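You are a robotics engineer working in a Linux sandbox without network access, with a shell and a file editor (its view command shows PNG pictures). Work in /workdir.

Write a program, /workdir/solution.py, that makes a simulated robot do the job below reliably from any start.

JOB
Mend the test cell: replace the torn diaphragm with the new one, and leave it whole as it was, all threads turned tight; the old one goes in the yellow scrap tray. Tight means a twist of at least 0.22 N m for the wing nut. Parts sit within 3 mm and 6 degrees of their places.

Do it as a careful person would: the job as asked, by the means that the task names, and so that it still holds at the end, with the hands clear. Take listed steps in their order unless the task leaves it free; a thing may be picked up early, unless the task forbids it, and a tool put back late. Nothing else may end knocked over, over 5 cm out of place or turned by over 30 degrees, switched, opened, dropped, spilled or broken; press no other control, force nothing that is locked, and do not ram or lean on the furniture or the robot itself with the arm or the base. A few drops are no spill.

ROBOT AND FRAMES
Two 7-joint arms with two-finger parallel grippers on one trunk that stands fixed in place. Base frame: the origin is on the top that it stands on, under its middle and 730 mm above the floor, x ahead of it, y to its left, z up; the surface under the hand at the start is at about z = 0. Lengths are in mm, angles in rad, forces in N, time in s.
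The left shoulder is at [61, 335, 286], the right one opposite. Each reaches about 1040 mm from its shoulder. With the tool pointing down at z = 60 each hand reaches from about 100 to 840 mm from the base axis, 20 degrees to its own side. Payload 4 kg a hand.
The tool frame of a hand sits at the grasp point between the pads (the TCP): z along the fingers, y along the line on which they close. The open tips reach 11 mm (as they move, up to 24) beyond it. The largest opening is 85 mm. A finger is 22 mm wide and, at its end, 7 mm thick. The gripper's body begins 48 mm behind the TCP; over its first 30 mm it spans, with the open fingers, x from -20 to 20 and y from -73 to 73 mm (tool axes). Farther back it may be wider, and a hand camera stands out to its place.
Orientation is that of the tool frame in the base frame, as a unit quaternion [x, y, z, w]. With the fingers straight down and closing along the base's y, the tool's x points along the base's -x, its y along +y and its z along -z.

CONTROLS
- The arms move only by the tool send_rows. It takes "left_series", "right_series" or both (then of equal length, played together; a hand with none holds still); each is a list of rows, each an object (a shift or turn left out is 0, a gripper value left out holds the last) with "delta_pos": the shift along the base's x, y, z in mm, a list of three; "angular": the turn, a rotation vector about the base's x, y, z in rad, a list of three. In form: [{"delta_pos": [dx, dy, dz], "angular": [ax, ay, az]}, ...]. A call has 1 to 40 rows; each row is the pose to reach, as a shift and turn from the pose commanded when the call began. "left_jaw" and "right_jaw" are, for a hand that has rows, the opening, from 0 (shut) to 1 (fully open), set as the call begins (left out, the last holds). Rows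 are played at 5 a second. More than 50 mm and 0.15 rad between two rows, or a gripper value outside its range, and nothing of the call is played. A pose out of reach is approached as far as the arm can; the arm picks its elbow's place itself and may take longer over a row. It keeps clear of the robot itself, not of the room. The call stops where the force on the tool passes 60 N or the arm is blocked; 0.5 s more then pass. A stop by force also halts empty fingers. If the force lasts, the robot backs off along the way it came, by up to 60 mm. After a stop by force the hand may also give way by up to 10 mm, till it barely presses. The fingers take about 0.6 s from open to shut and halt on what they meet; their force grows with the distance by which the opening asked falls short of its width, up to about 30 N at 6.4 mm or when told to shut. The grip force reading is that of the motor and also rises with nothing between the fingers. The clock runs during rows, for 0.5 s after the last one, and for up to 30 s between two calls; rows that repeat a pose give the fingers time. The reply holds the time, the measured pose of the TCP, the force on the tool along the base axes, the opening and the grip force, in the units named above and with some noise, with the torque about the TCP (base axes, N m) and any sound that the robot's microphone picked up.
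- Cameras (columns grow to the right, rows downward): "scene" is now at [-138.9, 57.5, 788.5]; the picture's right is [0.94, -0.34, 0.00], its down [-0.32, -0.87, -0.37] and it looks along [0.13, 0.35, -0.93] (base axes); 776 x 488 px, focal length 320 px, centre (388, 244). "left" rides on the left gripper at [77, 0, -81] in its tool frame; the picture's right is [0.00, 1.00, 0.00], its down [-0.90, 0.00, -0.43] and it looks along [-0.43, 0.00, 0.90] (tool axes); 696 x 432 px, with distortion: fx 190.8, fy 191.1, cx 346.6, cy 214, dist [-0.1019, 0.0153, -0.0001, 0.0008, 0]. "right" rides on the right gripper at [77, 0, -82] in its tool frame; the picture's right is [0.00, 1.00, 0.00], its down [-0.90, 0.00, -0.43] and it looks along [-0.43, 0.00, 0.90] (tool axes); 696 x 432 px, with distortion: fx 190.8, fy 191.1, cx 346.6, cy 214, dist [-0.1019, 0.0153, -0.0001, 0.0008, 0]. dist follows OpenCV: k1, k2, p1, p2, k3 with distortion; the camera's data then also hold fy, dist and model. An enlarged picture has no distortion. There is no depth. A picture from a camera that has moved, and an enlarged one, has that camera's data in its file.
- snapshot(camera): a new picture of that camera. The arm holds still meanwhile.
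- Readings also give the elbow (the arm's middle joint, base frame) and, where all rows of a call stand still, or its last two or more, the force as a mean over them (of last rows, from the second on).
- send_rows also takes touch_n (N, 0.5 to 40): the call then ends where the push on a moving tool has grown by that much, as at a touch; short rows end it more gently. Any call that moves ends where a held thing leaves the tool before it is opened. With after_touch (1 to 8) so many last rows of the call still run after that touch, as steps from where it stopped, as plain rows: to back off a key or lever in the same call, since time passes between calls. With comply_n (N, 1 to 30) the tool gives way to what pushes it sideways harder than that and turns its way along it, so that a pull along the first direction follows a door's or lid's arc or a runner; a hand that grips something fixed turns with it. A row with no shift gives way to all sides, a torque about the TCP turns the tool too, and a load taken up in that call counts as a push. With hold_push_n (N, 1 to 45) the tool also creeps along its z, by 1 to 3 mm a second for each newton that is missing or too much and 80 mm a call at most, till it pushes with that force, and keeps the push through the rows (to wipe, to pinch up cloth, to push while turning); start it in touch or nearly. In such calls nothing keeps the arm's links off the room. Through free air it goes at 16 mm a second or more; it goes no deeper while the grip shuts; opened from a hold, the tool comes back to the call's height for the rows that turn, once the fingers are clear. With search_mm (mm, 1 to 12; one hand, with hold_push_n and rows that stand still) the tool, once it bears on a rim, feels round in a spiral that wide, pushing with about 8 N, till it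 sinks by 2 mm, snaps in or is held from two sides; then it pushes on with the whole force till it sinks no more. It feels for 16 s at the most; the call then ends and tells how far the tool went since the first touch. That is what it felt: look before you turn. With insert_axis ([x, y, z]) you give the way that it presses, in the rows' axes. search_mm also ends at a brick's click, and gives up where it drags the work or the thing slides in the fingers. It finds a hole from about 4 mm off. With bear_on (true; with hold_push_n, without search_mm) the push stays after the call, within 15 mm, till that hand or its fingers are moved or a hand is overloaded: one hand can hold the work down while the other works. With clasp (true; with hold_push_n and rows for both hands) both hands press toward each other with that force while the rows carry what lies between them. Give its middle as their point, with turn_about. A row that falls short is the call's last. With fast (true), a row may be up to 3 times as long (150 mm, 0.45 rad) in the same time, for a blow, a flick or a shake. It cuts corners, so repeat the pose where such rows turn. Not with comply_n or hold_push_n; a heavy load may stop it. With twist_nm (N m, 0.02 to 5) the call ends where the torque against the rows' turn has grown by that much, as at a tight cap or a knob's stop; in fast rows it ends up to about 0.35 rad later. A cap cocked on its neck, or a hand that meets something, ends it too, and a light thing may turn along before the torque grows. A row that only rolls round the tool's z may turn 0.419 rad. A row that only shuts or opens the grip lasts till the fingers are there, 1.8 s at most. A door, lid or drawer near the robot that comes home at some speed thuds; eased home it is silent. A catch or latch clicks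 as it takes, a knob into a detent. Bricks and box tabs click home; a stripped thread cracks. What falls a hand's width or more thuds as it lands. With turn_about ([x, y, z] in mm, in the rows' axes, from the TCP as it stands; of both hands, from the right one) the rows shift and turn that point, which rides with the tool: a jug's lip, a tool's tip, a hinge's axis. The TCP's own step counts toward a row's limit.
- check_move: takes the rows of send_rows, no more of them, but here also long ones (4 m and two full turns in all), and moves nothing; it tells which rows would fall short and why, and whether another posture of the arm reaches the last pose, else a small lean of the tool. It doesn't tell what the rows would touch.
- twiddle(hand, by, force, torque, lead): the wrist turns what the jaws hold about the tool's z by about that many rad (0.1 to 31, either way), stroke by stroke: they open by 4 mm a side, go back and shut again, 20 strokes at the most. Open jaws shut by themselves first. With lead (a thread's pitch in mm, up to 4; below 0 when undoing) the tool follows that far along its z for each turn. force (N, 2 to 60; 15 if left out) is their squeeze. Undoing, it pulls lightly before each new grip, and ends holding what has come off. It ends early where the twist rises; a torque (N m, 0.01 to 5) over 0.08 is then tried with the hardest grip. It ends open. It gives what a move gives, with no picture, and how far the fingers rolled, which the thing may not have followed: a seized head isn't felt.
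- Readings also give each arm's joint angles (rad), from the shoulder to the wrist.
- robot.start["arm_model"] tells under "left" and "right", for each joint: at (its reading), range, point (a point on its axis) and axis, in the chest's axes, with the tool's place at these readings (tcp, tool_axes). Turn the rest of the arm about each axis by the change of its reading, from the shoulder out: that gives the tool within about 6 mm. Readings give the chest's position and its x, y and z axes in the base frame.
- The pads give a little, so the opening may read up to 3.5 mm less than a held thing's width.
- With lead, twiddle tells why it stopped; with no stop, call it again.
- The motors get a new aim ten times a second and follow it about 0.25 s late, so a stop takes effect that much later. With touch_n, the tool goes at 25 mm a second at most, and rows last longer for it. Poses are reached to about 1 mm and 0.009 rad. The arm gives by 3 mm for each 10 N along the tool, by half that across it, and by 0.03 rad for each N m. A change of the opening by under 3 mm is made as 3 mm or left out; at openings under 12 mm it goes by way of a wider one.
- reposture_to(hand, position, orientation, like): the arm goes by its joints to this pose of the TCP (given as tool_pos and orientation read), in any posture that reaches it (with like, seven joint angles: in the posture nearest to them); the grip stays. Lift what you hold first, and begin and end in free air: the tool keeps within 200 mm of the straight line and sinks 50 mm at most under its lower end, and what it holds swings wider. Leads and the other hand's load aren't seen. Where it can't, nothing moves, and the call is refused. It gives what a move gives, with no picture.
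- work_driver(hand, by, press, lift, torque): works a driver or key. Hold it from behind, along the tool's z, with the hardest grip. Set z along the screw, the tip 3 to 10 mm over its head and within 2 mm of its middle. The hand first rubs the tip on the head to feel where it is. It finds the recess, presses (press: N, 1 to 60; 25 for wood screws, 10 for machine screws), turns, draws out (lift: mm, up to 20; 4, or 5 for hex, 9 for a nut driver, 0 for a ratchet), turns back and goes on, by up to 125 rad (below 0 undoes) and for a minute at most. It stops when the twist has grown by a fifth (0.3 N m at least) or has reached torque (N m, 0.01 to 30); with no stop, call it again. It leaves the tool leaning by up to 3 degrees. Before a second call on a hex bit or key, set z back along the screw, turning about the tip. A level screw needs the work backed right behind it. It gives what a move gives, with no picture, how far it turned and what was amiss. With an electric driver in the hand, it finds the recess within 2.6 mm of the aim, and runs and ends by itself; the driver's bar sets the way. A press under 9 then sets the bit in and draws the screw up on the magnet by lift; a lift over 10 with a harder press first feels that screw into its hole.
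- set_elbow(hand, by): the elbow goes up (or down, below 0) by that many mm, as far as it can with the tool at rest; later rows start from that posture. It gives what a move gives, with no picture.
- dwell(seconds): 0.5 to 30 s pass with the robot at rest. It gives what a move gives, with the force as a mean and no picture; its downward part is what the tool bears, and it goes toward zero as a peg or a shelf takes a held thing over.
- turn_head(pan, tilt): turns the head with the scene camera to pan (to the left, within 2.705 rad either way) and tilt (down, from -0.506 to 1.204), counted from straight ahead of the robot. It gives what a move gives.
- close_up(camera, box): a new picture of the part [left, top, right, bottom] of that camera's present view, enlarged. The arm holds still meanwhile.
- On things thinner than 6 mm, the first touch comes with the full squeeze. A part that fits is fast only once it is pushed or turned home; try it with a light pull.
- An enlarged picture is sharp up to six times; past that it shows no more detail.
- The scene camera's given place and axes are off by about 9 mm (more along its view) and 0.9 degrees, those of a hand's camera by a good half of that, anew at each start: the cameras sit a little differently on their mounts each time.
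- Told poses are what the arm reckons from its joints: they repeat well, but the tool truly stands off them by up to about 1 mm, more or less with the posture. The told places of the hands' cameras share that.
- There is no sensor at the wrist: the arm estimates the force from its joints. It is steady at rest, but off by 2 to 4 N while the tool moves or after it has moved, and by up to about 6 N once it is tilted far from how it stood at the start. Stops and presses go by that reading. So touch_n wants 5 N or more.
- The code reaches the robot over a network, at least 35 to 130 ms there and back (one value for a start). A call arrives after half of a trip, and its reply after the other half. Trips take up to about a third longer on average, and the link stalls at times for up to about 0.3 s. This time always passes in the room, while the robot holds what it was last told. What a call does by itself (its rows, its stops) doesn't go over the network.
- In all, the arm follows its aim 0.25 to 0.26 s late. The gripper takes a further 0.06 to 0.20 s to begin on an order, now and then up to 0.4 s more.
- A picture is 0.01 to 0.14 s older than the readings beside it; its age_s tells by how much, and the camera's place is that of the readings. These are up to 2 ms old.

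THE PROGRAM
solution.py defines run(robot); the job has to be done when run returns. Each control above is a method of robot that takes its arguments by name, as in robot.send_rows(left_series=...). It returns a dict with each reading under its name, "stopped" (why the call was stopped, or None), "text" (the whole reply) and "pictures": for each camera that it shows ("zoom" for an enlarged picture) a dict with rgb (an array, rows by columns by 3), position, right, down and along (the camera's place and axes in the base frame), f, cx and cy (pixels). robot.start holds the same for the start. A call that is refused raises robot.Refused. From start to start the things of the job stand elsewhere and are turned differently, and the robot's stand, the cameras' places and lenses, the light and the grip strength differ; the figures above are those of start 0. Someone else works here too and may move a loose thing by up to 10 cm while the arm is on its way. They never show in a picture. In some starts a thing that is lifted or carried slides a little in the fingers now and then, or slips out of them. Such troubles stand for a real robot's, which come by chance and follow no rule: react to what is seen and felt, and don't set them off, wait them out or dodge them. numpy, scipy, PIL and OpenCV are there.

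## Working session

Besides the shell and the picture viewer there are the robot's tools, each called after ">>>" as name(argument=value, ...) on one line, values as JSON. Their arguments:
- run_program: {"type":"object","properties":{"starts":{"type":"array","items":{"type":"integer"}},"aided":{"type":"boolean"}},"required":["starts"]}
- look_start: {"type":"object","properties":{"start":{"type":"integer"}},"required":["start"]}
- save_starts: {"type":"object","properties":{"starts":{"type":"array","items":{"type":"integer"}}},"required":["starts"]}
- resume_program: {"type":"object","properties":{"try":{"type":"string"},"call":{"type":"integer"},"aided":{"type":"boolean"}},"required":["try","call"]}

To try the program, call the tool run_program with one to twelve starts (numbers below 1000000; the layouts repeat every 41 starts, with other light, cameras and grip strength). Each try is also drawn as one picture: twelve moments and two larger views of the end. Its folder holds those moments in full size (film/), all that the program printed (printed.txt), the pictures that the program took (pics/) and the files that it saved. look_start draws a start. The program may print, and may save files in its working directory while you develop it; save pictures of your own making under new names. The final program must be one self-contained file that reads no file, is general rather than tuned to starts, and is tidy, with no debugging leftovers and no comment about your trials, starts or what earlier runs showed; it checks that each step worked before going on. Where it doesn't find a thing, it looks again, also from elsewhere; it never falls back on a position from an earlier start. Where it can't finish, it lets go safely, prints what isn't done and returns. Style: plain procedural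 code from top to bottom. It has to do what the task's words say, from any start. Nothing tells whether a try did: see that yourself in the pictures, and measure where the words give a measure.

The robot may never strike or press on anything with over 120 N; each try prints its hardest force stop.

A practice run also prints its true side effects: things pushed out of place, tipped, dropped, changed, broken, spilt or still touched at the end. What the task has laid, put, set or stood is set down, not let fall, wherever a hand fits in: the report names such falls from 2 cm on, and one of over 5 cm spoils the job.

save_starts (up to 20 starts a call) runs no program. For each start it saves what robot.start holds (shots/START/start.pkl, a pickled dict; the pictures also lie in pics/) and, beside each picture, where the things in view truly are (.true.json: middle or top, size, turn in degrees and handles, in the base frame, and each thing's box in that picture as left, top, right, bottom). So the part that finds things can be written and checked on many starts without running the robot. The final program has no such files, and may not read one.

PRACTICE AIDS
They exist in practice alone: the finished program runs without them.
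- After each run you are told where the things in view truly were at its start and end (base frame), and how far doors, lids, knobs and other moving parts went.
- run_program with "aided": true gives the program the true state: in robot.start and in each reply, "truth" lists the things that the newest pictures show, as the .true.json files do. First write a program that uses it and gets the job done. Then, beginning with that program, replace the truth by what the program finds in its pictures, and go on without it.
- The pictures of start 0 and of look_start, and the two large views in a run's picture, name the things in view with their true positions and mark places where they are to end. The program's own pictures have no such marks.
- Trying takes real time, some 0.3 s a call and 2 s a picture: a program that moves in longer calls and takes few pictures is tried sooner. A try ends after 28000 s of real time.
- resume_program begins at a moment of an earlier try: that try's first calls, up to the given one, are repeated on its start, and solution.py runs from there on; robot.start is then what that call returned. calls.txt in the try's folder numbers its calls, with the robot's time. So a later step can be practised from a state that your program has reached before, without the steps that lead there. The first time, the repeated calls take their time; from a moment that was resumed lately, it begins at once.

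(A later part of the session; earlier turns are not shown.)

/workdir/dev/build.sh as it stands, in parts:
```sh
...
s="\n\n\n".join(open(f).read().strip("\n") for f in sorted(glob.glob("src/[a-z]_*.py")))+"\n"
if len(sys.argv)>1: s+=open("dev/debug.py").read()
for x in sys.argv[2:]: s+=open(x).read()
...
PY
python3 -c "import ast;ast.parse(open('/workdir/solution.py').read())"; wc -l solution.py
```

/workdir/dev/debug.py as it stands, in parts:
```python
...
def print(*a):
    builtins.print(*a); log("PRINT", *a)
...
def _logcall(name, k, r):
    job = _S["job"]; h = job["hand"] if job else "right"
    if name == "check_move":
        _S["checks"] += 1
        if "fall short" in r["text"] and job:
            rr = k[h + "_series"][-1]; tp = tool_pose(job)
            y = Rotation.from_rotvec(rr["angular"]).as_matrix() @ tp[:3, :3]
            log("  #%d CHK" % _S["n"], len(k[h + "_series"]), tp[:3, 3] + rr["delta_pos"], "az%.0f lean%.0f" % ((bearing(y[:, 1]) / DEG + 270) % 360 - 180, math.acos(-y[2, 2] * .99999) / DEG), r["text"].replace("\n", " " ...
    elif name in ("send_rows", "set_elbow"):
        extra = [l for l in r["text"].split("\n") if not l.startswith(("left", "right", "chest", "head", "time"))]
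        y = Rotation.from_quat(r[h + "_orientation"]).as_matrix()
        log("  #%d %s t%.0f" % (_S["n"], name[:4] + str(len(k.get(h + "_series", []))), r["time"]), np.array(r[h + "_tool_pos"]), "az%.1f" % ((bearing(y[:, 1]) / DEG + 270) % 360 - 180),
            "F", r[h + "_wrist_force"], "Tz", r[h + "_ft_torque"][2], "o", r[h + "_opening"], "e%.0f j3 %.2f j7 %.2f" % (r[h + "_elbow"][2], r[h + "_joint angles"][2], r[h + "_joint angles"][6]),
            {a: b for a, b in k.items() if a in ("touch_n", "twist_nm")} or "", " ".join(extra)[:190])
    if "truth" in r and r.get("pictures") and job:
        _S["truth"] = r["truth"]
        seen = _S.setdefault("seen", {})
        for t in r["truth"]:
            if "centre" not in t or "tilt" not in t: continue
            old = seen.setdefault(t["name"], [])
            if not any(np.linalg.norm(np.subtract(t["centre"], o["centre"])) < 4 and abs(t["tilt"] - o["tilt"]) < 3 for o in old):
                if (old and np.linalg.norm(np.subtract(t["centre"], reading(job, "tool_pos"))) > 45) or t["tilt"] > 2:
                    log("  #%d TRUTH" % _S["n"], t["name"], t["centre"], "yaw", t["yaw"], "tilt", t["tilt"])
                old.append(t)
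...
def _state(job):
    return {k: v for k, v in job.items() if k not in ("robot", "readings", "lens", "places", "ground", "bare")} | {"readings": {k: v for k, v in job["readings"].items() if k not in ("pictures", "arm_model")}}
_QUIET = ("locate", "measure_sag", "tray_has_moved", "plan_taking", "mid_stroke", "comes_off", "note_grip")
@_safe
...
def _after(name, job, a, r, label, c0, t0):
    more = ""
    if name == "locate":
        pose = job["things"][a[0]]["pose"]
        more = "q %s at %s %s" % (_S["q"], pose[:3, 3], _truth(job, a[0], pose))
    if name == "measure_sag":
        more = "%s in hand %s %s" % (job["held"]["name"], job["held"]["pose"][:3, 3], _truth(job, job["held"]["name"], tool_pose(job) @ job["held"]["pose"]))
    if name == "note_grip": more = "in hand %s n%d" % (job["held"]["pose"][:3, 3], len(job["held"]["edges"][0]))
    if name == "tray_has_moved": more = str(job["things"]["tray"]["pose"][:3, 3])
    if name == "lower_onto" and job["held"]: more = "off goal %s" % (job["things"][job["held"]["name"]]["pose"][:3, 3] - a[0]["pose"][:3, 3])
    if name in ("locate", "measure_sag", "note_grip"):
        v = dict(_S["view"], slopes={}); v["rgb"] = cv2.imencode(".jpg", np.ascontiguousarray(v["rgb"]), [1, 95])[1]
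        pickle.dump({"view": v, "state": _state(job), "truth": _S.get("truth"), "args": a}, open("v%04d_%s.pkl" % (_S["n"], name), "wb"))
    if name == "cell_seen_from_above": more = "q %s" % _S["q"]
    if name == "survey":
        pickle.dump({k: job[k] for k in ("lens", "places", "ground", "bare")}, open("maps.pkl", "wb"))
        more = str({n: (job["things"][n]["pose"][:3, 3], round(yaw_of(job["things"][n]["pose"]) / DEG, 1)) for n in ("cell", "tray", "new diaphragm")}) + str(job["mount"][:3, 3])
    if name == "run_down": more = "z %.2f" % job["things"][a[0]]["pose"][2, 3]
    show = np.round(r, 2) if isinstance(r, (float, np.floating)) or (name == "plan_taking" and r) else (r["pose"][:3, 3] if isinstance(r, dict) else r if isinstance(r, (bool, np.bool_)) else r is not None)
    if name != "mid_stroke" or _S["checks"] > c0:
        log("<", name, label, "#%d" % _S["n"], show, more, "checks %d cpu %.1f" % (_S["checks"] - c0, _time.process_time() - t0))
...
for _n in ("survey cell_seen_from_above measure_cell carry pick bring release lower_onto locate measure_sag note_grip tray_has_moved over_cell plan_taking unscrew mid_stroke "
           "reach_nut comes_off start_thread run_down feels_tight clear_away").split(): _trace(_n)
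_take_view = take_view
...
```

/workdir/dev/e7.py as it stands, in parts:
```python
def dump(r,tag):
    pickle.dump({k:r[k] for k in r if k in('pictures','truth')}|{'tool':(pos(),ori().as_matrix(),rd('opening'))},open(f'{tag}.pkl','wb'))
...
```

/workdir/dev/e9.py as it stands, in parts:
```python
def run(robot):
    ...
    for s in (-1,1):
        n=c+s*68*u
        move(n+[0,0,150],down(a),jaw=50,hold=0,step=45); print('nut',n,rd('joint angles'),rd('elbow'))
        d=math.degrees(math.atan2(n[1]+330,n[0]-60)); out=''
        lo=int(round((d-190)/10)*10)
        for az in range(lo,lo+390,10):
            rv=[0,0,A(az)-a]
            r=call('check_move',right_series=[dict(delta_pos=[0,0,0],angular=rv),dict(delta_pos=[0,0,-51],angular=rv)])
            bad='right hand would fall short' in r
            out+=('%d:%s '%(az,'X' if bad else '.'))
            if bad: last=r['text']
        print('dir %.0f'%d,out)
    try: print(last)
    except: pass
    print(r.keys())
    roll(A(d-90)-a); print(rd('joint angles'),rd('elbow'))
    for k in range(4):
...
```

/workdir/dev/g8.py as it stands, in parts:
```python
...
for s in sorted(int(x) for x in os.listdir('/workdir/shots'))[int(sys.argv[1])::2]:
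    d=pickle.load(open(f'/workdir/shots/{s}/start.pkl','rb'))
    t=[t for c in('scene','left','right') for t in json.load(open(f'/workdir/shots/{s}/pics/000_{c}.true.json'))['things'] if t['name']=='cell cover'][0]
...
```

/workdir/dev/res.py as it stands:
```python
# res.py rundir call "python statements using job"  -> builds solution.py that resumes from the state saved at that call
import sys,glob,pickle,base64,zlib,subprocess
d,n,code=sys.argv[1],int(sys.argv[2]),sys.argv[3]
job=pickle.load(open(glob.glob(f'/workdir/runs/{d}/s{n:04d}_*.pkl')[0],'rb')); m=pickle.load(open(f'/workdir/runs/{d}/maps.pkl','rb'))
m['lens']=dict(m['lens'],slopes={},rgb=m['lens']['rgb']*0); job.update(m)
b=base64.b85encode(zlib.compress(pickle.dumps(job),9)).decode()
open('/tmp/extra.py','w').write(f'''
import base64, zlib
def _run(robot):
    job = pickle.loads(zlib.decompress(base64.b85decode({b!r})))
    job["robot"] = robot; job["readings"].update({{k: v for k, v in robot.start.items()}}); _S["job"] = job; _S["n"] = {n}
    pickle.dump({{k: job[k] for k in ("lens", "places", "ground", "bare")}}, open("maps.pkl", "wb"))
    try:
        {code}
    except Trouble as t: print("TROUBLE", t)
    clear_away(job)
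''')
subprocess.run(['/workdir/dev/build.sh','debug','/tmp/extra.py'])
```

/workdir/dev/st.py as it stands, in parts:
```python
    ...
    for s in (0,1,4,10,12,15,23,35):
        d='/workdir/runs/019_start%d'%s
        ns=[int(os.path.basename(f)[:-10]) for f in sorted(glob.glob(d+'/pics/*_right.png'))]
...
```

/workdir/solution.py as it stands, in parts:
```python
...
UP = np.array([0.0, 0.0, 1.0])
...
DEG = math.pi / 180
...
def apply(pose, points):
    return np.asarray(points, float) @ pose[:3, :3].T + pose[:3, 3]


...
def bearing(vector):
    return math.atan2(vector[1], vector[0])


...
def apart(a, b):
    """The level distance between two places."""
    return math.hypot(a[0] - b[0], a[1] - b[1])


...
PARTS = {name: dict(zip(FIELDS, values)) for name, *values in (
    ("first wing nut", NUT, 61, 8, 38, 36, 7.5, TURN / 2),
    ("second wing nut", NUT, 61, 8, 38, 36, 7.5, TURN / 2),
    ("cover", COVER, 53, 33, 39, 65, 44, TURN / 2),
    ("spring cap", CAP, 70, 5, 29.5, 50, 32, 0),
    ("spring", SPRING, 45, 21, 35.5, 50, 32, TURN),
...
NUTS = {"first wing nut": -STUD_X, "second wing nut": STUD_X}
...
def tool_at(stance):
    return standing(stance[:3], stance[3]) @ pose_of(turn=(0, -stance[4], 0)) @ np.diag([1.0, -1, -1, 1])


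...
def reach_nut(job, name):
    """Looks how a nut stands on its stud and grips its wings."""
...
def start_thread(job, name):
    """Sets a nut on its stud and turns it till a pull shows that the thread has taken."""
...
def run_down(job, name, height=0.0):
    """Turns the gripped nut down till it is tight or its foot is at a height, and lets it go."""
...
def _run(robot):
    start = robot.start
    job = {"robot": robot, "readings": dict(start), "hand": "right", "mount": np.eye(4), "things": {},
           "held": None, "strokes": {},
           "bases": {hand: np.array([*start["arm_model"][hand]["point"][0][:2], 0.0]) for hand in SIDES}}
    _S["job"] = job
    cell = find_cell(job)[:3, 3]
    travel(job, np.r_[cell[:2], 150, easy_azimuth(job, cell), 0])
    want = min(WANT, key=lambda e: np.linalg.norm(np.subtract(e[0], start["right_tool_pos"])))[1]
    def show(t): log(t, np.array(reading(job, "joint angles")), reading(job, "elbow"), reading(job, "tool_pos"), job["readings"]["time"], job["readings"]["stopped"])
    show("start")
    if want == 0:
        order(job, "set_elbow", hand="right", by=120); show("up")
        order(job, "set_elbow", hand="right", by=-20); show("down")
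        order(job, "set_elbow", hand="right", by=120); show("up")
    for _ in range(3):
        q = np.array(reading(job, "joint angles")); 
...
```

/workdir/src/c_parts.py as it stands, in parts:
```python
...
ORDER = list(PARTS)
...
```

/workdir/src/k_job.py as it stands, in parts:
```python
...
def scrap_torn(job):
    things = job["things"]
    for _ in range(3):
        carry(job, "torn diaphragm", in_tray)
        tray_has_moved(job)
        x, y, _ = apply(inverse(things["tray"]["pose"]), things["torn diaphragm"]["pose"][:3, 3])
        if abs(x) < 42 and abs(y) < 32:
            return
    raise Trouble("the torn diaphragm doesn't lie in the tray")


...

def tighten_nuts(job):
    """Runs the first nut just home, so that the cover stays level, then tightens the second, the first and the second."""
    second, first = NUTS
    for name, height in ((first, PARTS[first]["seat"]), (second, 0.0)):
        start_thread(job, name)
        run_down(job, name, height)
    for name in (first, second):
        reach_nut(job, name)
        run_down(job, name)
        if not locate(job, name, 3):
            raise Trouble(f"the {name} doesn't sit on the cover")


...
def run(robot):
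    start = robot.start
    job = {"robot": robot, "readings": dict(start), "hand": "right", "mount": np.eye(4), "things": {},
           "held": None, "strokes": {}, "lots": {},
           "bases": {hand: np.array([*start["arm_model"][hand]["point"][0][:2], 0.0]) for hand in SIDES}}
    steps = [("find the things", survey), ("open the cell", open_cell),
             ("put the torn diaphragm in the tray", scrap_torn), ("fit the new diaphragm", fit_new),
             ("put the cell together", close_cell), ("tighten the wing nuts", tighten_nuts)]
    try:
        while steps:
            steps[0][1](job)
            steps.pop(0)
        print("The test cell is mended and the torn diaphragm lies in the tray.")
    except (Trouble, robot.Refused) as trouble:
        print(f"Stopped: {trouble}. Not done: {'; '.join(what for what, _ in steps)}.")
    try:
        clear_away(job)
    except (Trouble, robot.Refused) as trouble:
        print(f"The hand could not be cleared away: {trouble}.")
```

```bash
cd /workdir; python3 - <<'E'
p='src/k_job.py'; s=open(p).read()
a=s.index('def tighten_nuts'); b=s.index('        reach_nut(job, name)')
s=s[:a]+'''def tighten_nuts(job):
    """Runs one nut just home, so that the cover stays level, tightens the other, and then goes over both."""
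    one, other = reversed(NUTS)
    for name, height in ((one, PARTS[one]["seat"]), (other, 0.0)):
        start_thread(job, name)
        run_down(job, name, height)
    for name in (one, other):
'''+s[b:]
s=s.replace("abs(x) < 42 and abs(y) < 32","abs(x) < 60 and abs(y) < 50")
open(p,'w').write(s)
p='dev/debug.py'; s=open(p).read()
s=s.replace('''("robot", "readings", "lens", "places", "ground", "bare")''','''("robot", "readings", "lens", "places", "ground", "bare", "lots")''')
s=s.replace('''elif name in ("send_rows", "set_elbow"):''','''elif name in ("send_rows", "set_elbow", "reposture_to"):''')
s=s.replace('''    if name == "survey":
        pickle.dump({k: job[k] for k in ("lens", "places", "ground", "bare")}, open("maps.pkl", "wb"))
''','''    if name in ("survey", "allot_parking"):
        pickle.dump({k: job[k] for k in ("lens", "places", "ground", "bare", "lots")}, open("maps.pkl", "wb"))
    if name == "allot_parking": more = str({n: (l["pose"][:2, 3].round(), round(l["lean"] / DEG)) for n, l in job["lots"].items()}) + " MISSING " + str([n for n in ORDER[:7] if n not in job["lots"]])
    if name == "strays": more = str([p[:2, 3].round() for p in r])
    if name == "survey":
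''')
s=s.replace('''    show = np.round(r, 2) if isinstance(r, (float, np.floating)) or (name == "plan_taking" and r) else''','''    show = (r[0], r[2]) if name == "plan_taking" and r else np.round(r, 2) if isinstance(r, (float, np.floating)) else''')
s=s.replace('"reach_nut comes_off','"allot_parking strays reach_nut comes_off').replace('''_QUIET = ("locate",''','''_QUIET = ("strays", "locate",''')
open(p,'w').write(s)
p='dev/res.py'; s=open(p).read()
s=s.replace('''("lens", "places", "ground", "bare")''','''("lens", "places", "ground", "bare", "lots")'''); open(p,'w').write(s)
E
cat > dev/mock.py <<'E'
# runs the built (debug) solution against a crude robot, to catch Python errors
import sys,os,time,glob,pickle
os.makedirs('/tmp/mk',exist_ok=True); os.chdir('/tmp/mk')
exec(compile(open('/workdir/solution.py').read(),'solution.py','exec'))
import builtins
class Mock:
    class Refused(Exception): pass
    def __init__(s,st): s.start=st; s.T=None; s.o=85; s.az=0; s.n=0; s.c=0; s.rows=0; s.j3=0
    def rep(s,stop=None):
        j7=s.az-bearing(s.T[:3,3]-(60,-330,0))
        return {'right_tool_pos':s.T[:3,3].tolist(),'right_orientation':Rotation.from_matrix(s.T[:3,:3]).as_quat().tolist(),'right_opening':s.o,'right_joint angles':[0,0,s.j3-.27*(j7+.61),0,0,0,j7],'right_elbow':[0,0,600],'right_ft_torque':[0,0,1*(s.o<20)],'right_wrist_force':[0,0,0],'stopped':stop,'text':'','time':0}
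    def reposture_to(s,**k): s.j3=-.65; return s.rep()
    def snapshot(s,camera): return dict(s.rep(),pictures={'right':s.pic(LENS['rgb'],LENS['focal'][0],LENS['centre'],LENS['dist'])})
    def close_up(s,camera,box): return dict(s.rep(),pictures={'zoom':s.pic(np.random.randint(90,110,(432,432,3)).astype(np.uint8),190*432/(box[2]-box[0]),(216,216),None)})
    def pic(s,rgb,f,c,dist):
        P=s.T@LENS['pose']; return dict(rgb=rgb,right=P[:3,0],down=P[:3,1],along=P[:3,2],position=P[:3,3],f=f,cx=c[0],cy=c[1],dist=dist)
    def send_rows(s,right_series,right_jaw=None,**k):
        assert 0<len(right_series)<=40; s.n+=1; s.rows+=len(right_series)
        last=(np.zeros(3),np.zeros(3))
        for r in right_series:
            now=(np.array(r['delta_pos']),np.array(r.get('angular',[0,0,0.]))); da=now[1]-last[1]
            assert np.linalg.norm(now[0]-last[0])<=50 and (np.linalg.norm(da)<=.15 or (np.linalg.norm(da[:2])<1e-6 and abs(da[2])<.419)),(now,last); last=now
        r=right_series[-1]; a=np.array(r.get('angular',[0,0,0.])); s.T=s.T.copy()
        s.T[:3,:3]=Rotation.from_rotvec(a).as_matrix()@s.T[:3,:3]; s.T[:3,3]+=r['delta_pos']; s.az+=a[2]
        if right_jaw is not None: s.o=max(right_jaw*85,PARTS[cur[0]]['width'] if right_jaw==0 else 0)
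        if JOB['held'] and k=={} and RNG.random()<SLIP: s.o=0
        if k.get('touch_n') in(6,10): s.T[2,3]+=6; return s.rep('t')
        if k.get('twist_nm') and JOB['things'][cur[0]]['pose'][2,3]<61.3: return s.rep('t')
        return s.rep()
    def check_move(s,right_series):
        assert len(right_series)<=40; s.c+=1
        for r in right_series:
            T=s.T.copy(); T[:3,:3]=Rotation.from_rotvec(r['angular']).as_matrix()@T[:3,:3]; T[:3,3]+=r['delta_pos']; p=apply(T,-155*UP)
            if not 230<apart(apply(T,-310*UP),(60,-330))<720 or apart(p,(61,335))<135 or p[0]<-135: return {'right hand would fall short':1,'text':'fall short'}
        return {'text':''}
cur=[None]; RNG=np.random.default_rng(1); SLIP=float(os.environ.get('SLIP',0)); MISS=float(os.environ.get('MISS',0))
_loc=locate
def locate(job,name,reach=9):
    cur[0]=name; p=job['things'][name]['pose']
    if os.environ.get('REAL'): _loc(job,name,reach); job['things'][name]['pose']=p
    return RNG.random()>MISS
def comes_off(job): return JOB['things'][cur[0]]['pose'][2,3]>68.1
def tray_has_moved(job): return False
for s in sys.argv[1:]:
    d='/workdir/runs/019_start'+s; t0=time.time()
    J=pickle.load(open(sorted(glob.glob(d+'/s*.pkl'))[0],'rb')); J.update(pickle.load(open(d+'/maps.pkl','rb'))); LENS=J['lens']
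    R=Mock(pickle.load(open(f'/workdir/shots/{s}/start.pkl','rb'))); c=J['things']['cell']['pose'][:3,3]
    R.az=bearing(c-(60,-330,0))-.6; R.T=tool_at(np.r_[c[:2],240,R.az,0])
    def survey(job):
        global JOB; JOB=job; job.update({k:J[k] for k in ('things','places','ground','bare','lens','mount')}); job['readings'].update(R.rep()); _S['job']=job
    run(R)
    builtins.print(s,R.n,R.c,R.rows,round(time.time()-t0,1))
E
dev/build.sh debug; python3 dev/mock.py 0 7 17; grep -c DEBUGERR /tmp/mk/log.txt; grep -A8 -m2 "DEBUGERR\|Traceback" /tmp/mk/log.txt; SLIP=0.03 MISS=0.15 REAL=1 python3 dev/mock.py 10;  grep -A8 -m2 "DEBUGERR\|Traceback" /tmp/mk/log.txt; grep -c strays /tmp/mk/log.txt
```

```text
1671 solution.py
The test cell is mended and the torn diaphragm lies in the tray.
0 441 61 2956 9.8
The test cell is mended and the torn diaphragm lies in the tray.
7 438 63 2929 10.7
The test cell is mended and the torn diaphragm lies in the tray.
17 440 60 2985 11.7
0
The second wing nut has slipped out of the fingers.
The clamp ring has slipped out of the fingers.
The spring has slipped out of the fingers.
The second wing nut has slipped out of the fingers.
The test cell is mended and the torn diaphragm lies in the tray.
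10 485 76 3072 34.3
1
```

>>> run_program(starts=[0,1,3,7,10,17,35,36,5,6,13,14], aided=true)

```text
start 0: the program ran to its end; ended at 1118 s after 715 calls; force stops 0; side effects: none; picture: runs/023_start0/film.png
truly, at the start (base frame, mm): new diaphragm middle [5.0, 247.0, 10.0], turned 50.0 degrees; clamp ring middle [85.0, 156.0, 46.0], turned -135.0 degrees; cell cover middle [85.0, 156.0, 72.0], turned -135.0 degrees; wing nut middle [133.0, 204.0, 75.0], turned -135.0 degrees; wing nut middle [37.0, 107.0, 75.0], turned -135.0 degrees; yellow scrap tray top [251.0, 279.0, 4.0], turned -135.0 degrees; leaflet middle [270.0, -27.0, 133.0], turned -131.0 degrees; air hose middle [388.0, 516.0, 3.0]; hose plug middle [471.0, 567.0, 8.0], turned -32.0 degrees; hose plug middle [440.0, 598.0, 8.0], turned 103.0 degrees; air hose middle [318.0, 586.0, 3.0]; hose plug middle [400.0, 638.0, 8.0], turned -19.0 degrees; hose plug middle [369.0, 669.0, 8.0], turned 122.0 degrees; scrap tray middle [251.0, 279.0, 14.0], turned -135.0 degrees
truly, at the end (base frame, mm): cell cover middle [85.0, 155.0, 72.0], turned -135.0 degrees; wing nut middle [133.0, 204.0, 75.0], turned -41.0 degrees; wing nut middle [37.0, 107.0, 75.0], turned 38.0 degrees; torn diaphragm middle [252.0, 279.0, 14.0], turned -128.0 degrees; yellow scrap tray top [251.0, 279.0, 4.0], turned -135.0 degrees; leaflet middle [261.0, -21.0, 133.0], turned -130.0 degrees; scrap tray middle [251.0, 279.0, 14.0], turned -135.0 degrees; hose plug middle [400.0, 638.0, 8.0], turned -19.0 degrees; hose plug middle [440.0, 598.0, 8.0], turned 103.0 degrees; hose plug middle [369.0, 669.0, 8.0], turned 122.0 degrees; hose plug middle [471.0, 567.0, 8.0], turned -32.0 degrees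; stud cap middle [-243.0, -113.0, 12.0], turned -133.0 degrees; blanking plug middle [-197.0, -160.0, 12.0], turned -146.0 degrees; air hose middle [318.0, 586.0, 3.0]; stud cap middle [-289.0, -66.0, 12.0], turned -125.0 degrees; air hose middle [388.0, 516.0, 3.0]
The test cell is mended and the torn diaphragm lies in the tray.

start 1: the program ran to its end; ended at 1076 s after 653 calls; force stops 0; side effects: none; picture: runs/023_start1/film.png
truly, at the start (base frame, mm): new diaphragm middle [81.0, 86.0, 10.0], turned -63.0 degrees; clamp ring middle [226.0, 226.0, 46.0], turned -135.0 degrees; cell cover middle [226.0, 226.0, 72.0], turned -135.0 degrees; wing nut middle [274.0, 274.0, 75.0], turned -135.0 degrees; wing nut middle [178.0, 178.0, 75.0], turned -135.0 degrees; yellow scrap tray top [392.0, 350.0, 4.0], turned -135.0 degrees; leaflet middle [418.0, 64.0, 133.0], turned -127.0 degrees; scrap tray middle [392.0, 350.0, 14.0], turned -135.0 degrees; air hose middle [459.0, 657.0, 3.0]; air hose middle [530.0, 587.0, 3.0]
truly, at the end (base frame, mm): new diaphragm middle [226.0, 227.0, 45.0], turned -64.0 degrees; cell cover middle [225.0, 227.0, 72.0], turned -135.0 degrees; wing nut middle [274.0, 274.0, 75.0], turned 88.0 degrees; wing nut middle [178.0, 178.0, 75.0], turned -77.0 degrees; torn diaphragm middle [375.0, 331.0, 14.0], turned -149.0 degrees; yellow scrap tray top [393.0, 350.0, 4.0], turned -135.0 degrees; leaflet middle [418.0, 64.0, 133.0], turned -127.0 degrees; scrap tray middle [393.0, 350.0, 14.0], turned -135.0 degrees; stud cap middle [-102.0, -42.0, 12.0], turned -133.0 degrees; stud cap middle [-148.0, 4.0, 12.0], turned -125.0 degrees; cable grommet middle [-194.0, 51.0, 15.0], turned -127.0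 degrees
The test cell is mended and the torn diaphragm lies in the tray.

start 3: the program ran to its end; ended at 238 s after 147 calls; force stops 0; side effects: none; picture: runs/023_start3/film.png
truly, at the start (base frame, mm): new diaphragm middle [284.0, 144.0, 10.0], turned 14.0 degrees; clamp ring middle [156.0, 156.0, 46.0], turned -135.0 degrees; cell cover middle [156.0, 156.0, 72.0], turned -135.0 degrees; wing nut middle [204.0, 204.0, 75.0], turned -135.0 degrees; wing nut middle [107.0, 107.0, 75.0], turned -135.0 degrees; yellow scrap tray top [322.0, 279.0, 4.0], turned -135.0 degrees; leaflet middle [417.0, 44.0, 133.0], turned -139.0 degrees; air hose middle [388.0, 586.0, 3.0]; air hose middle [459.0, 516.0, 3.0]; hose plug middle [471.0, 638.0, 8.0], turned -19.0 degrees; hose plug middle [511.0, 598.0, 8.0], turned 103.0 degrees; hose plug middle [440.0, 669.0, 8.0], turned 122.0 degrees; hose plug middle [542.0, 567.0, 8.0], turned -32.0 degrees; scrap tray middle [322.0, 279.0, 14.0], turned -135.0 degrees
truly, at the end (base frame, mm): new diaphragm middle [284.0, 144.0, 10.0], turned 14.0 degrees; clamp ring middle [156.0, 156.0, 46.0], turned -135.0 degrees; cell cover middle [156.0, 156.0, 72.0], turned -135.0 degrees; wing nut middle [204.0, 204.0, 75.0], turned -135.0 degrees; wing nut middle [-35.0, 212.0, 14.0], turned 60.0 degrees; yellow scrap tray top [322.0, 279.0, 4.0], turned -135.0 degrees; cable grommet middle [-265.0, -20.0, 15.0], turned -127.0 degrees; stud cap middle [-219.0, -66.0, 12.0], turned -125.0 degrees; stud cap middle [-172.0, -113.0, 12.0], turned -133.0 degrees; scrap tray middle [322.0, 279.0, 14.0], turned -135.0 degrees; hose plug middle [440.0, 669.0, 8.0], turned 122.0 degrees; blanking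 plug middle [-126.0, -160.0, 12.0], turned -146.0 degrees; square bung middle [-315.0, -67.0, 9.0], turned -136.0 degrees; air hose middle [388.0, 586.0, 3.0]
Stopped: the hand can't turn the second wing nut. Not done: open the cell; put the torn diaphragm in the tray; fit the new diaphragm; put the cell together; tighten the wing nuts.

start 7: the program ran to its end; ended at 1114 s after 655 calls; force stops 0; side effects: none; picture: runs/023_start7/film.png
truly, at the start (base frame, mm): new diaphragm middle [323.0, -608.0, 10.0], turned -28.0 degrees; clamp ring middle [339.0, -481.0, 46.0], turned -45.0 degrees; cell cover middle [339.0, -481.0, 72.0], turned -45.0 degrees; wing nut middle [291.0, -433.0, 75.0], turned -45.0 degrees; wing nut middle [388.0, -529.0, 75.0], turned -45.0 degrees; yellow scrap tray top [216.0, -315.0, 4.0], turned -45.0 degrees; leaflet middle [560.0, -266.0, 133.0], turned -51.0 degrees; scrap tray middle [216.0, -315.0, 14.0], turned -45.0 degrees
truly, at the end (base frame, mm): new diaphragm middle [339.0, -481.0, 45.0], turned 46.0 degrees; clamp ring middle [339.0, -481.0, 46.0], turned -45.0 degrees; cell cover middle [339.0, -481.0, 72.0], turned -45.0 degrees; wing nut middle [291.0, -433.0, 75.0], turned -99.0 degrees; wing nut middle [388.0, -529.0, 75.0], turned 89.0 degrees; torn diaphragm middle [216.0, -315.0, 14.0], turned -133.0 degrees; yellow scrap tray top [216.0, -315.0, 4.0], turned -45.0 degrees; scrap tray middle [216.0, -315.0, 14.0], turned -45.0 degrees; leaflet middle [560.0, -266.0, 133.0], turned -51.0 degrees
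The test cell is mended and the torn diaphragm lies in the tray.

start 10: the program ran to its end; ended at 1078 s after 661 calls; force stops 0; side effects: none; picture: runs/023_start10/film.png
truly, at the start (base frame, mm): new diaphragm middle [260.0, 175.0, 10.0], turned 179.0 degrees; clamp ring middle [156.0, 226.0, 46.0], turned -135.0 degrees; cell cover middle [156.0, 226.0, 72.0], turned -135.0 degrees; wing nut middle [204.0, 274.0, 75.0], turned -135.0 degrees; wing nut middle [107.0, 178.0, 75.0], turned -135.0 degrees; yellow scrap tray top [322.0, 350.0, 4.0], turned -135.0 degrees; leaflet middle [346.0, 4.0, 133.0], turned -140.0 degrees; air hose middle [459.0, 587.0, 3.0]; scrap tray middle [322.0, 350.0, 14.0], turned -135.0 degrees; air hose middle [388.0, 657.0, 3.0]; hose plug middle [542.0, 638.0, 8.0], turned -32.0 degrees; hose plug middle [511.0, 669.0, 8.0], turned 103.0 degrees; hose plug middle [471.0, 708.0, 8.0], turned -19.0 degrees; hose plug middle [440.0, 740.0, 8.0], turned 122.0 degrees
truly, at the end (base frame, mm): new diaphragm middle [155.0, 227.0, 45.0], turned -166.0 degrees; cell cover middle [156.0, 227.0, 72.0], turned 46.0 degrees; wing nut middle [204.0, 274.0, 75.0], turned -12.0 degrees; wing nut middle [107.0, 178.0, 75.0], turned 47.0 degrees; torn diaphragm middle [323.0, 351.0, 14.0], turned -150.0 degrees; yellow scrap tray top [322.0, 351.0, 4.0], turned -135.0 degrees; leaflet middle [346.0, 4.0, 133.0], turned -140.0 degrees; scrap tray middle [322.0, 351.0, 14.0], turned -135.0 degrees; cable grommet middle [-265.0, 51.0, 15.0], turned -127.0 degrees
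The test cell is mended and the torn diaphragm lies in the tray.

start 17: the program ran to its end; ended at 29 s after 18 calls; force stops 0; side effects: none; picture: runs/023_start17/film.png
truly, at the start (base frame, mm): new diaphragm middle [287.0, 210.0, 10.0], turned 18.0 degrees; clamp ring middle [156.0, 226.0, 46.0], turned -135.0 degrees; cell cover middle [156.0, 226.0, 72.0], turned -135.0 degrees; wing nut middle [204.0, 274.0, 75.0], turned -135.0 degrees; wing nut middle [107.0, 178.0, 75.0], turned -135.0 degrees; yellow scrap tray top [322.0, 350.0, 4.0], turned -135.0 degrees; leaflet middle [336.0, 6.0, 133.0], turned -127.0 degrees; air hose middle [459.0, 587.0, 3.0]; hose plug middle [542.0, 638.0, 8.0], turned -32.0 degrees; hose plug middle [511.0, 669.0, 8.0], turned 103.0 degrees; air hose middle [388.0, 657.0, 3.0]; hose plug middle [471.0, 708.0, 8.0], turned -19.0 degrees; scrap tray middle [322.0, 350.0, 14.0], turned -135.0 degrees; hose plug middle [440.0, 740.0, 8.0], turned 122.0 degrees
truly, at the end (base frame, mm): new diaphragm middle [287.0, 210.0, 10.0], turned 18.0 degrees; cell cover middle [156.0, 226.0, 72.0], turned -135.0 degrees; wing nut middle [204.0, 274.0, 75.0], turned -135.0 degrees; wing nut middle [107.0, 178.0, 75.0], turned -135.0 degrees; yellow scrap tray top [322.0, 350.0, 4.0], turned -135.0 degrees; scrap tray middle [322.0, 350.0, 14.0], turned -135.0 degrees; leaflet middle [336.0, 6.0, 133.0], turned -127.0 degrees; hose plug middle [440.0, 740.0, 8.0], turned 122.0 degrees; air hose middle [388.0, 657.0, 3.0]
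Stopped: the hand can't view the cell from enough sides. Not done: find the things; open the cell; put the torn diaphragm in the tray; fit the new diaphragm; put the cell together; tighten the wing nuts.

start 35: the program ran to its end; ended at 1275 s after 783 calls; force stops 0; side effects: none; picture: runs/023_start35/film.png
truly, at the start (base frame, mm): new diaphragm middle [52.0, 167.0, 10.0], turned -95.0 degrees; clamp ring middle [191.0, 262.0, 46.0], turned -135.0 degrees; cell cover middle [191.0, 262.0, 72.0], turned -135.0 degrees; wing nut middle [239.0, 310.0, 75.0], turned -135.0 degrees; wing nut middle [143.0, 214.0, 75.0], turned -135.0 degrees; yellow scrap tray top [357.0, 385.0, 4.0], turned -135.0 degrees; leaflet middle [414.0, 57.0, 133.0], turned -137.0 degrees; scrap tray middle [357.0, 385.0, 14.0], turned -135.0 degrees; air hose middle [494.0, 622.0, 3.0]; air hose middle [424.0, 692.0, 3.0]; hose plug middle [546.0, 704.0, 8.0], turned 103.0 degrees; hose plug middle [577.0, 673.0, 8.0], turned -32.0 degrees; hose plug middle [506.0, 744.0, 8.0], turned -19.0 degrees; hose plug middle [475.0, 775.0, 8.0], turned 122.0 degrees
truly, at the end (base frame, mm): new diaphragm middle [191.0, 263.0, 45.0], turned -109.0 degrees; cell cover middle [190.0, 262.0, 72.0], turned -135.0 degrees; wing nut middle [239.0, 310.0, 75.0], turned 156.0 degrees; wing nut middle [143.0, 214.0, 75.0], turned 151.0 degrees; torn diaphragm middle [359.0, 385.0, 14.0], turned -135.0 degrees; yellow scrap tray top [357.0, 386.0, 4.0], turned -135.0 degrees; leaflet middle [414.0, 57.0, 133.0], turned -137.0 degrees; scrap tray middle [357.0, 386.0, 14.0], turned -135.0 degrees; stud cap middle [-137.0, -7.0, 12.0], turned -133.0 degrees; stud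 cap middle [-183.0, 40.0, 12.0], turned -125.0 degrees; cable grommet middle [-230.0, 86.0, 15.0], turned -127.0 degrees
The test cell is mended and the torn diaphragm lies in the tray.

start 36: the program ran to its end; ended at 254 s after 171 calls; force stops 0; side effects: none; picture: runs/023_start36/film.png
truly, at the start (base frame, mm): new diaphragm middle [277.0, 227.0, 10.0], turned -81.0 degrees; clamp ring middle [191.0, 262.0, 46.0], turned -135.0 degrees; cell cover middle [191.0, 262.0, 72.0], turned -135.0 degrees; wing nut middle [239.0, 310.0, 75.0], turned -135.0 degrees; wing nut middle [143.0, 214.0, 75.0], turned -135.0 degrees; yellow scrap tray top [357.0, 385.0, 4.0], turned -135.0 degrees; leaflet middle [401.0, 93.0, 133.0], turned -143.0 degrees; air hose middle [424.0, 692.0, 3.0]; air hose middle [494.0, 622.0, 3.0]; scrap tray middle [357.0, 385.0, 14.0], turned -135.0 degrees; hose plug middle [506.0, 744.0, 8.0], turned -19.0 degrees; hose plug middle [546.0, 704.0, 8.0], turned 103.0 degrees; hose plug middle [475.0, 775.0, 8.0], turned 122.0 degrees; hose plug middle [577.0, 673.0, 8.0], turned -32.0 degrees
truly, at the end (base frame, mm): new diaphragm middle [277.0, 227.0, 10.0], turned -81.0 degrees; clamp ring middle [191.0, 262.0, 46.0], turned -135.0 degrees; cell cover middle [191.0, 262.0, 72.0], turned -135.0 degrees; wing nut middle [239.0, 310.0, 75.0], turned -135.0 degrees; wing nut middle [-60.0, 153.0, 14.0], turned -105.0 degrees; yellow scrap tray top [357.0, 385.0, 4.0], turned -135.0 degrees; stud cap middle [-137.0, -7.0, 12.0], turned -133.0 degrees; cable grommet middle [-230.0, 86.0, 15.0], turned -127.0 degrees; blanking plug middle [-91.0, -54.0, 12.0], turned -146.0 degrees; square bung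 middle [-185.0, -55.0, 9.0], turned -125.0 degrees; square bung middle [-279.0, 39.0, 9.0], turned -136.0 degrees; gaiter middle [-140.0, -101.0, 18.0], turned -137.0 degrees
Stopped: the hand can't turn the second wing nut. Not done: open the cell; put the torn diaphragm in the tray; fit the new diaphragm; put the cell together; tighten the wing nuts.

start 5: the program ran to its end; ended at 1127 s after 719 calls; force stops 0; side effects: none; picture: runs/023_start5/film.png
truly, at the start (base frame, mm): new diaphragm middle [36.0, 215.0, 10.0], turned -146.0 degrees; clamp ring middle [226.0, 226.0, 46.0], turned -135.0 degrees; cell cover middle [226.0, 226.0, 72.0], turned -135.0 degrees; wing nut middle [274.0, 274.0, 75.0], turned -135.0 degrees; wing nut middle [178.0, 178.0, 75.0], turned -135.0 degrees; yellow scrap tray top [392.0, 350.0, 4.0], turned -135.0 degrees; air hose middle [459.0, 657.0, 3.0]; leaflet middle [459.0, 63.0, 133.0], turned -126.0 degrees; air hose middle [530.0, 587.0, 3.0]; hose plug middle [542.0, 708.0, 8.0], turned -19.0 degrees; hose plug middle [511.0, 740.0, 8.0], turned 122.0 degrees; hose plug middle [581.0, 669.0, 8.0], turned 103.0 degrees; hose plug middle [612.0, 638.0, 8.0], turned -32.0 degrees; scrap tray middle [392.0, 350.0, 14.0], turned -135.0 degrees
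truly, at the end (base frame, mm): clamp ring middle [226.0, 227.0, 46.0], turned -136.0 degrees; cell cover middle [226.0, 227.0, 72.0], turned -135.0 degrees; wing nut middle [274.0, 274.0, 75.0], turned 99.0 degrees; wing nut middle [178.0, 178.0, 75.0], turned -88.0 degrees; torn diaphragm middle [384.0, 340.0, 14.0], turned -121.0 degrees; yellow scrap tray top [392.0, 350.0, 4.0], turned -135.0 degrees; leaflet middle [459.0, 63.0, 133.0], turned -126.0 degrees; scrap tray middle [392.0, 350.0, 14.0], turned -135.0 degrees; stud cap middle [-102.0, -42.0, 12.0], turned -133.0 degrees; blanking plug middle [-55.0, -89.0, 12.0], turned -146.0 degrees; stud cap middle [-148.0, 4.0, 12.0], turned -125.0 degrees; cable grommet middle [-194.0, 51.0, 15.0], turned -127.0 degrees
The test cell is mended and the torn diaphragm lies in the tray.

start 6: the program ran to its end; ended at 1220 s after 778 calls; force stops 0; side effects: none; picture: runs/023_start6/film.png
truly, at the start (base frame, mm): new diaphragm middle [9.0, 142.0, 10.0], turned 51.0 degrees; clamp ring middle [156.0, 156.0, 46.0], turned -135.0 degrees; cell cover middle [156.0, 156.0, 72.0], turned -135.0 degrees; wing nut middle [204.0, 204.0, 75.0], turned -135.0 degrees; wing nut middle [107.0, 107.0, 75.0], turned -135.0 degrees; yellow scrap tray top [322.0, 279.0, 4.0], turned -135.0 degrees; leaflet middle [338.0, -31.0, 133.0], turned -139.0 degrees; scrap tray middle [322.0, 279.0, 14.0], turned -135.0 degrees; air hose middle [388.0, 586.0, 3.0]; air hose middle [459.0, 516.0, 3.0]; hose plug middle [471.0, 638.0, 8.0], turned -19.0 degrees; hose plug middle [440.0, 669.0, 8.0], turned 122.0 degrees; hose plug middle [511.0, 598.0, 8.0], turned 103.0 degrees; hose plug middle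 [542.0, 567.0, 8.0], turned -32.0 degrees
truly, at the end (base frame, mm): new diaphragm middle [156.0, 157.0, 45.0], turned 38.0 degrees; clamp ring middle [156.0, 156.0, 46.0], turned -134.0 degrees; cell cover middle [155.0, 156.0, 72.0], turned -135.0 degrees; wing nut middle [204.0, 204.0, 75.0], turned 145.0 degrees; wing nut middle [107.0, 107.0, 75.0], turned 22.0 degrees; torn diaphragm middle [322.0, 280.0, 14.0], turned -150.0 degrees; yellow scrap tray top [322.0, 279.0, 4.0], turned -135.0 degrees; leaflet middle [338.0, -31.0, 133.0], turned -139.0 degrees; scrap tray middle [322.0, 279.0, 14.0], turned -135.0 degrees; stud cap middle [-172.0, -113.0, 12.0], turned -133.0 degrees; blanking plug middle [-126.0, -160.0, 12.0], turned -146.0 degrees; hose plug middle [440.0, 669.0, 8.0], turned 122.0 degrees; air hose middle [388.0, 586.0, 3.0]; hose plug middle [471.0, 638.0, 8.0], turned -19.0 degrees
The test cell is mended and the torn diaphragm lies in the tray.

start 13: the program ran to its end; ended at 1082 s after 667 calls; force stops 0; side effects: none; picture: runs/023_start13/film.png
truly, at the start (base frame, mm): new diaphragm middle [36.0, 136.0, 10.0], turned -79.0 degrees; clamp ring middle [226.0, 226.0, 46.0], turned -135.0 degrees; cell cover middle [226.0, 226.0, 72.0], turned -135.0 degrees; wing nut middle [274.0, 274.0, 75.0], turned -135.0 degrees; wing nut middle [178.0, 178.0, 75.0], turned -135.0 degrees; yellow scrap tray top [392.0, 350.0, 4.0], turned -135.0 degrees; leaflet middle [396.0, 19.0, 133.0], turned -128.0 degrees; scrap tray middle [392.0, 350.0, 14.0], turned -135.0 degrees; air hose middle [459.0, 657.0, 3.0]; air hose middle [530.0, 587.0, 3.0]; hose plug middle [581.0, 669.0, 8.0], turned 103.0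 degrees; hose plug middle [542.0, 708.0, 8.0], turned -19.0 degrees; hose plug middle [612.0, 638.0, 8.0], turned -32.0 degrees; hose plug middle [511.0, 740.0, 8.0], turned 122.0 degrees
truly, at the end (base frame, mm): cell cover middle [226.0, 227.0, 72.0], turned -135.0 degrees; wing nut middle [274.0, 274.0, 75.0], turned 69.0 degrees; wing nut middle [178.0, 178.0, 75.0], turned -72.0 degrees; torn diaphragm middle [385.0, 340.0, 14.0], turned -120.0 degrees; yellow scrap tray top [392.0, 350.0, 4.0], turned -135.0 degrees; leaflet middle [396.0, 19.0, 133.0], turned -128.0 degrees; scrap tray middle [392.0, 350.0, 14.0], turned -135.0 degrees; stud cap middle [-102.0, -42.0, 12.0], turned -133.0 degrees; stud cap middle [-148.0, 4.0, 12.0], turned -125.0 degrees; cable grommet middle [-194.0, 51.0, 15.0], turned -127.0 degrees
The test cell is mended and the torn diaphragm lies in the tray.

start 14: the program ran to its end; ended at 733 s after 539 calls; force stops 0; side effects: none; picture: runs/023_start14/film.png
truly, at the start (base frame, mm): new diaphragm middle [41.0, 132.0, 10.0], turned 50.0 degrees; clamp ring middle [226.0, 226.0, 46.0], turned -135.0 degrees; cell cover middle [226.0, 226.0, 72.0], turned -135.0 degrees; wing nut middle [274.0, 274.0, 75.0], turned -135.0 degrees; wing nut middle [178.0, 178.0, 75.0], turned -135.0 degrees; yellow scrap tray top [392.0, 350.0, 4.0], turned -135.0 degrees; leaflet middle [496.0, 110.0, 133.0], turned -140.0 degrees; air hose middle [530.0, 587.0, 3.0]; air hose middle [459.0, 657.0, 3.0]; scrap tray middle [392.0, 350.0, 14.0], turned -135.0 degrees; hose plug middle [581.0, 669.0, 8.0], turned 103.0 degrees; hose plug middle [612.0, 638.0, 8.0], turned -32.0 degrees; hose plug middle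 [542.0, 708.0, 8.0], turned -19.0 degrees; hose plug middle [511.0, 740.0, 8.0], turned 122.0 degrees
truly, at the end (base frame, mm): new diaphragm middle [227.0, 227.0, 46.0], turned 37.0 degrees; clamp ring middle [329.0, 195.0, 7.0], turned -150.0 degrees; piston middle [163.0, 86.0, 14.0], turned -128.0 degrees; spring middle [358.0, 252.0, 15.0], turned -155.0 degrees; spring cap middle [89.0, 188.0, 8.0], turned -135.0 degrees; cell cover middle [211.0, 340.0, 19.0], turned -135.0 degrees; wing nut middle [231.0, 131.0, 14.0], turned -30.0 degrees; wing nut middle [123.0, 124.0, 14.0], turned 45.0 degrees; torn diaphragm middle [390.0, 335.0, 14.0], turned -120.0 degrees; yellow scrap tray top [393.0, 350.0, 4.0], turned -135.0 degrees; scrap tray middle [393.0, 350.0, 14.0], turned -135.0 degrees; leaflet middle [496.0, 110.0, 133.0], turned -140.0 degrees
Stopped: the new diaphragm could not be set in place. Not done: fit the new diaphragm; put the cell together; tighten the wing nuts.
```

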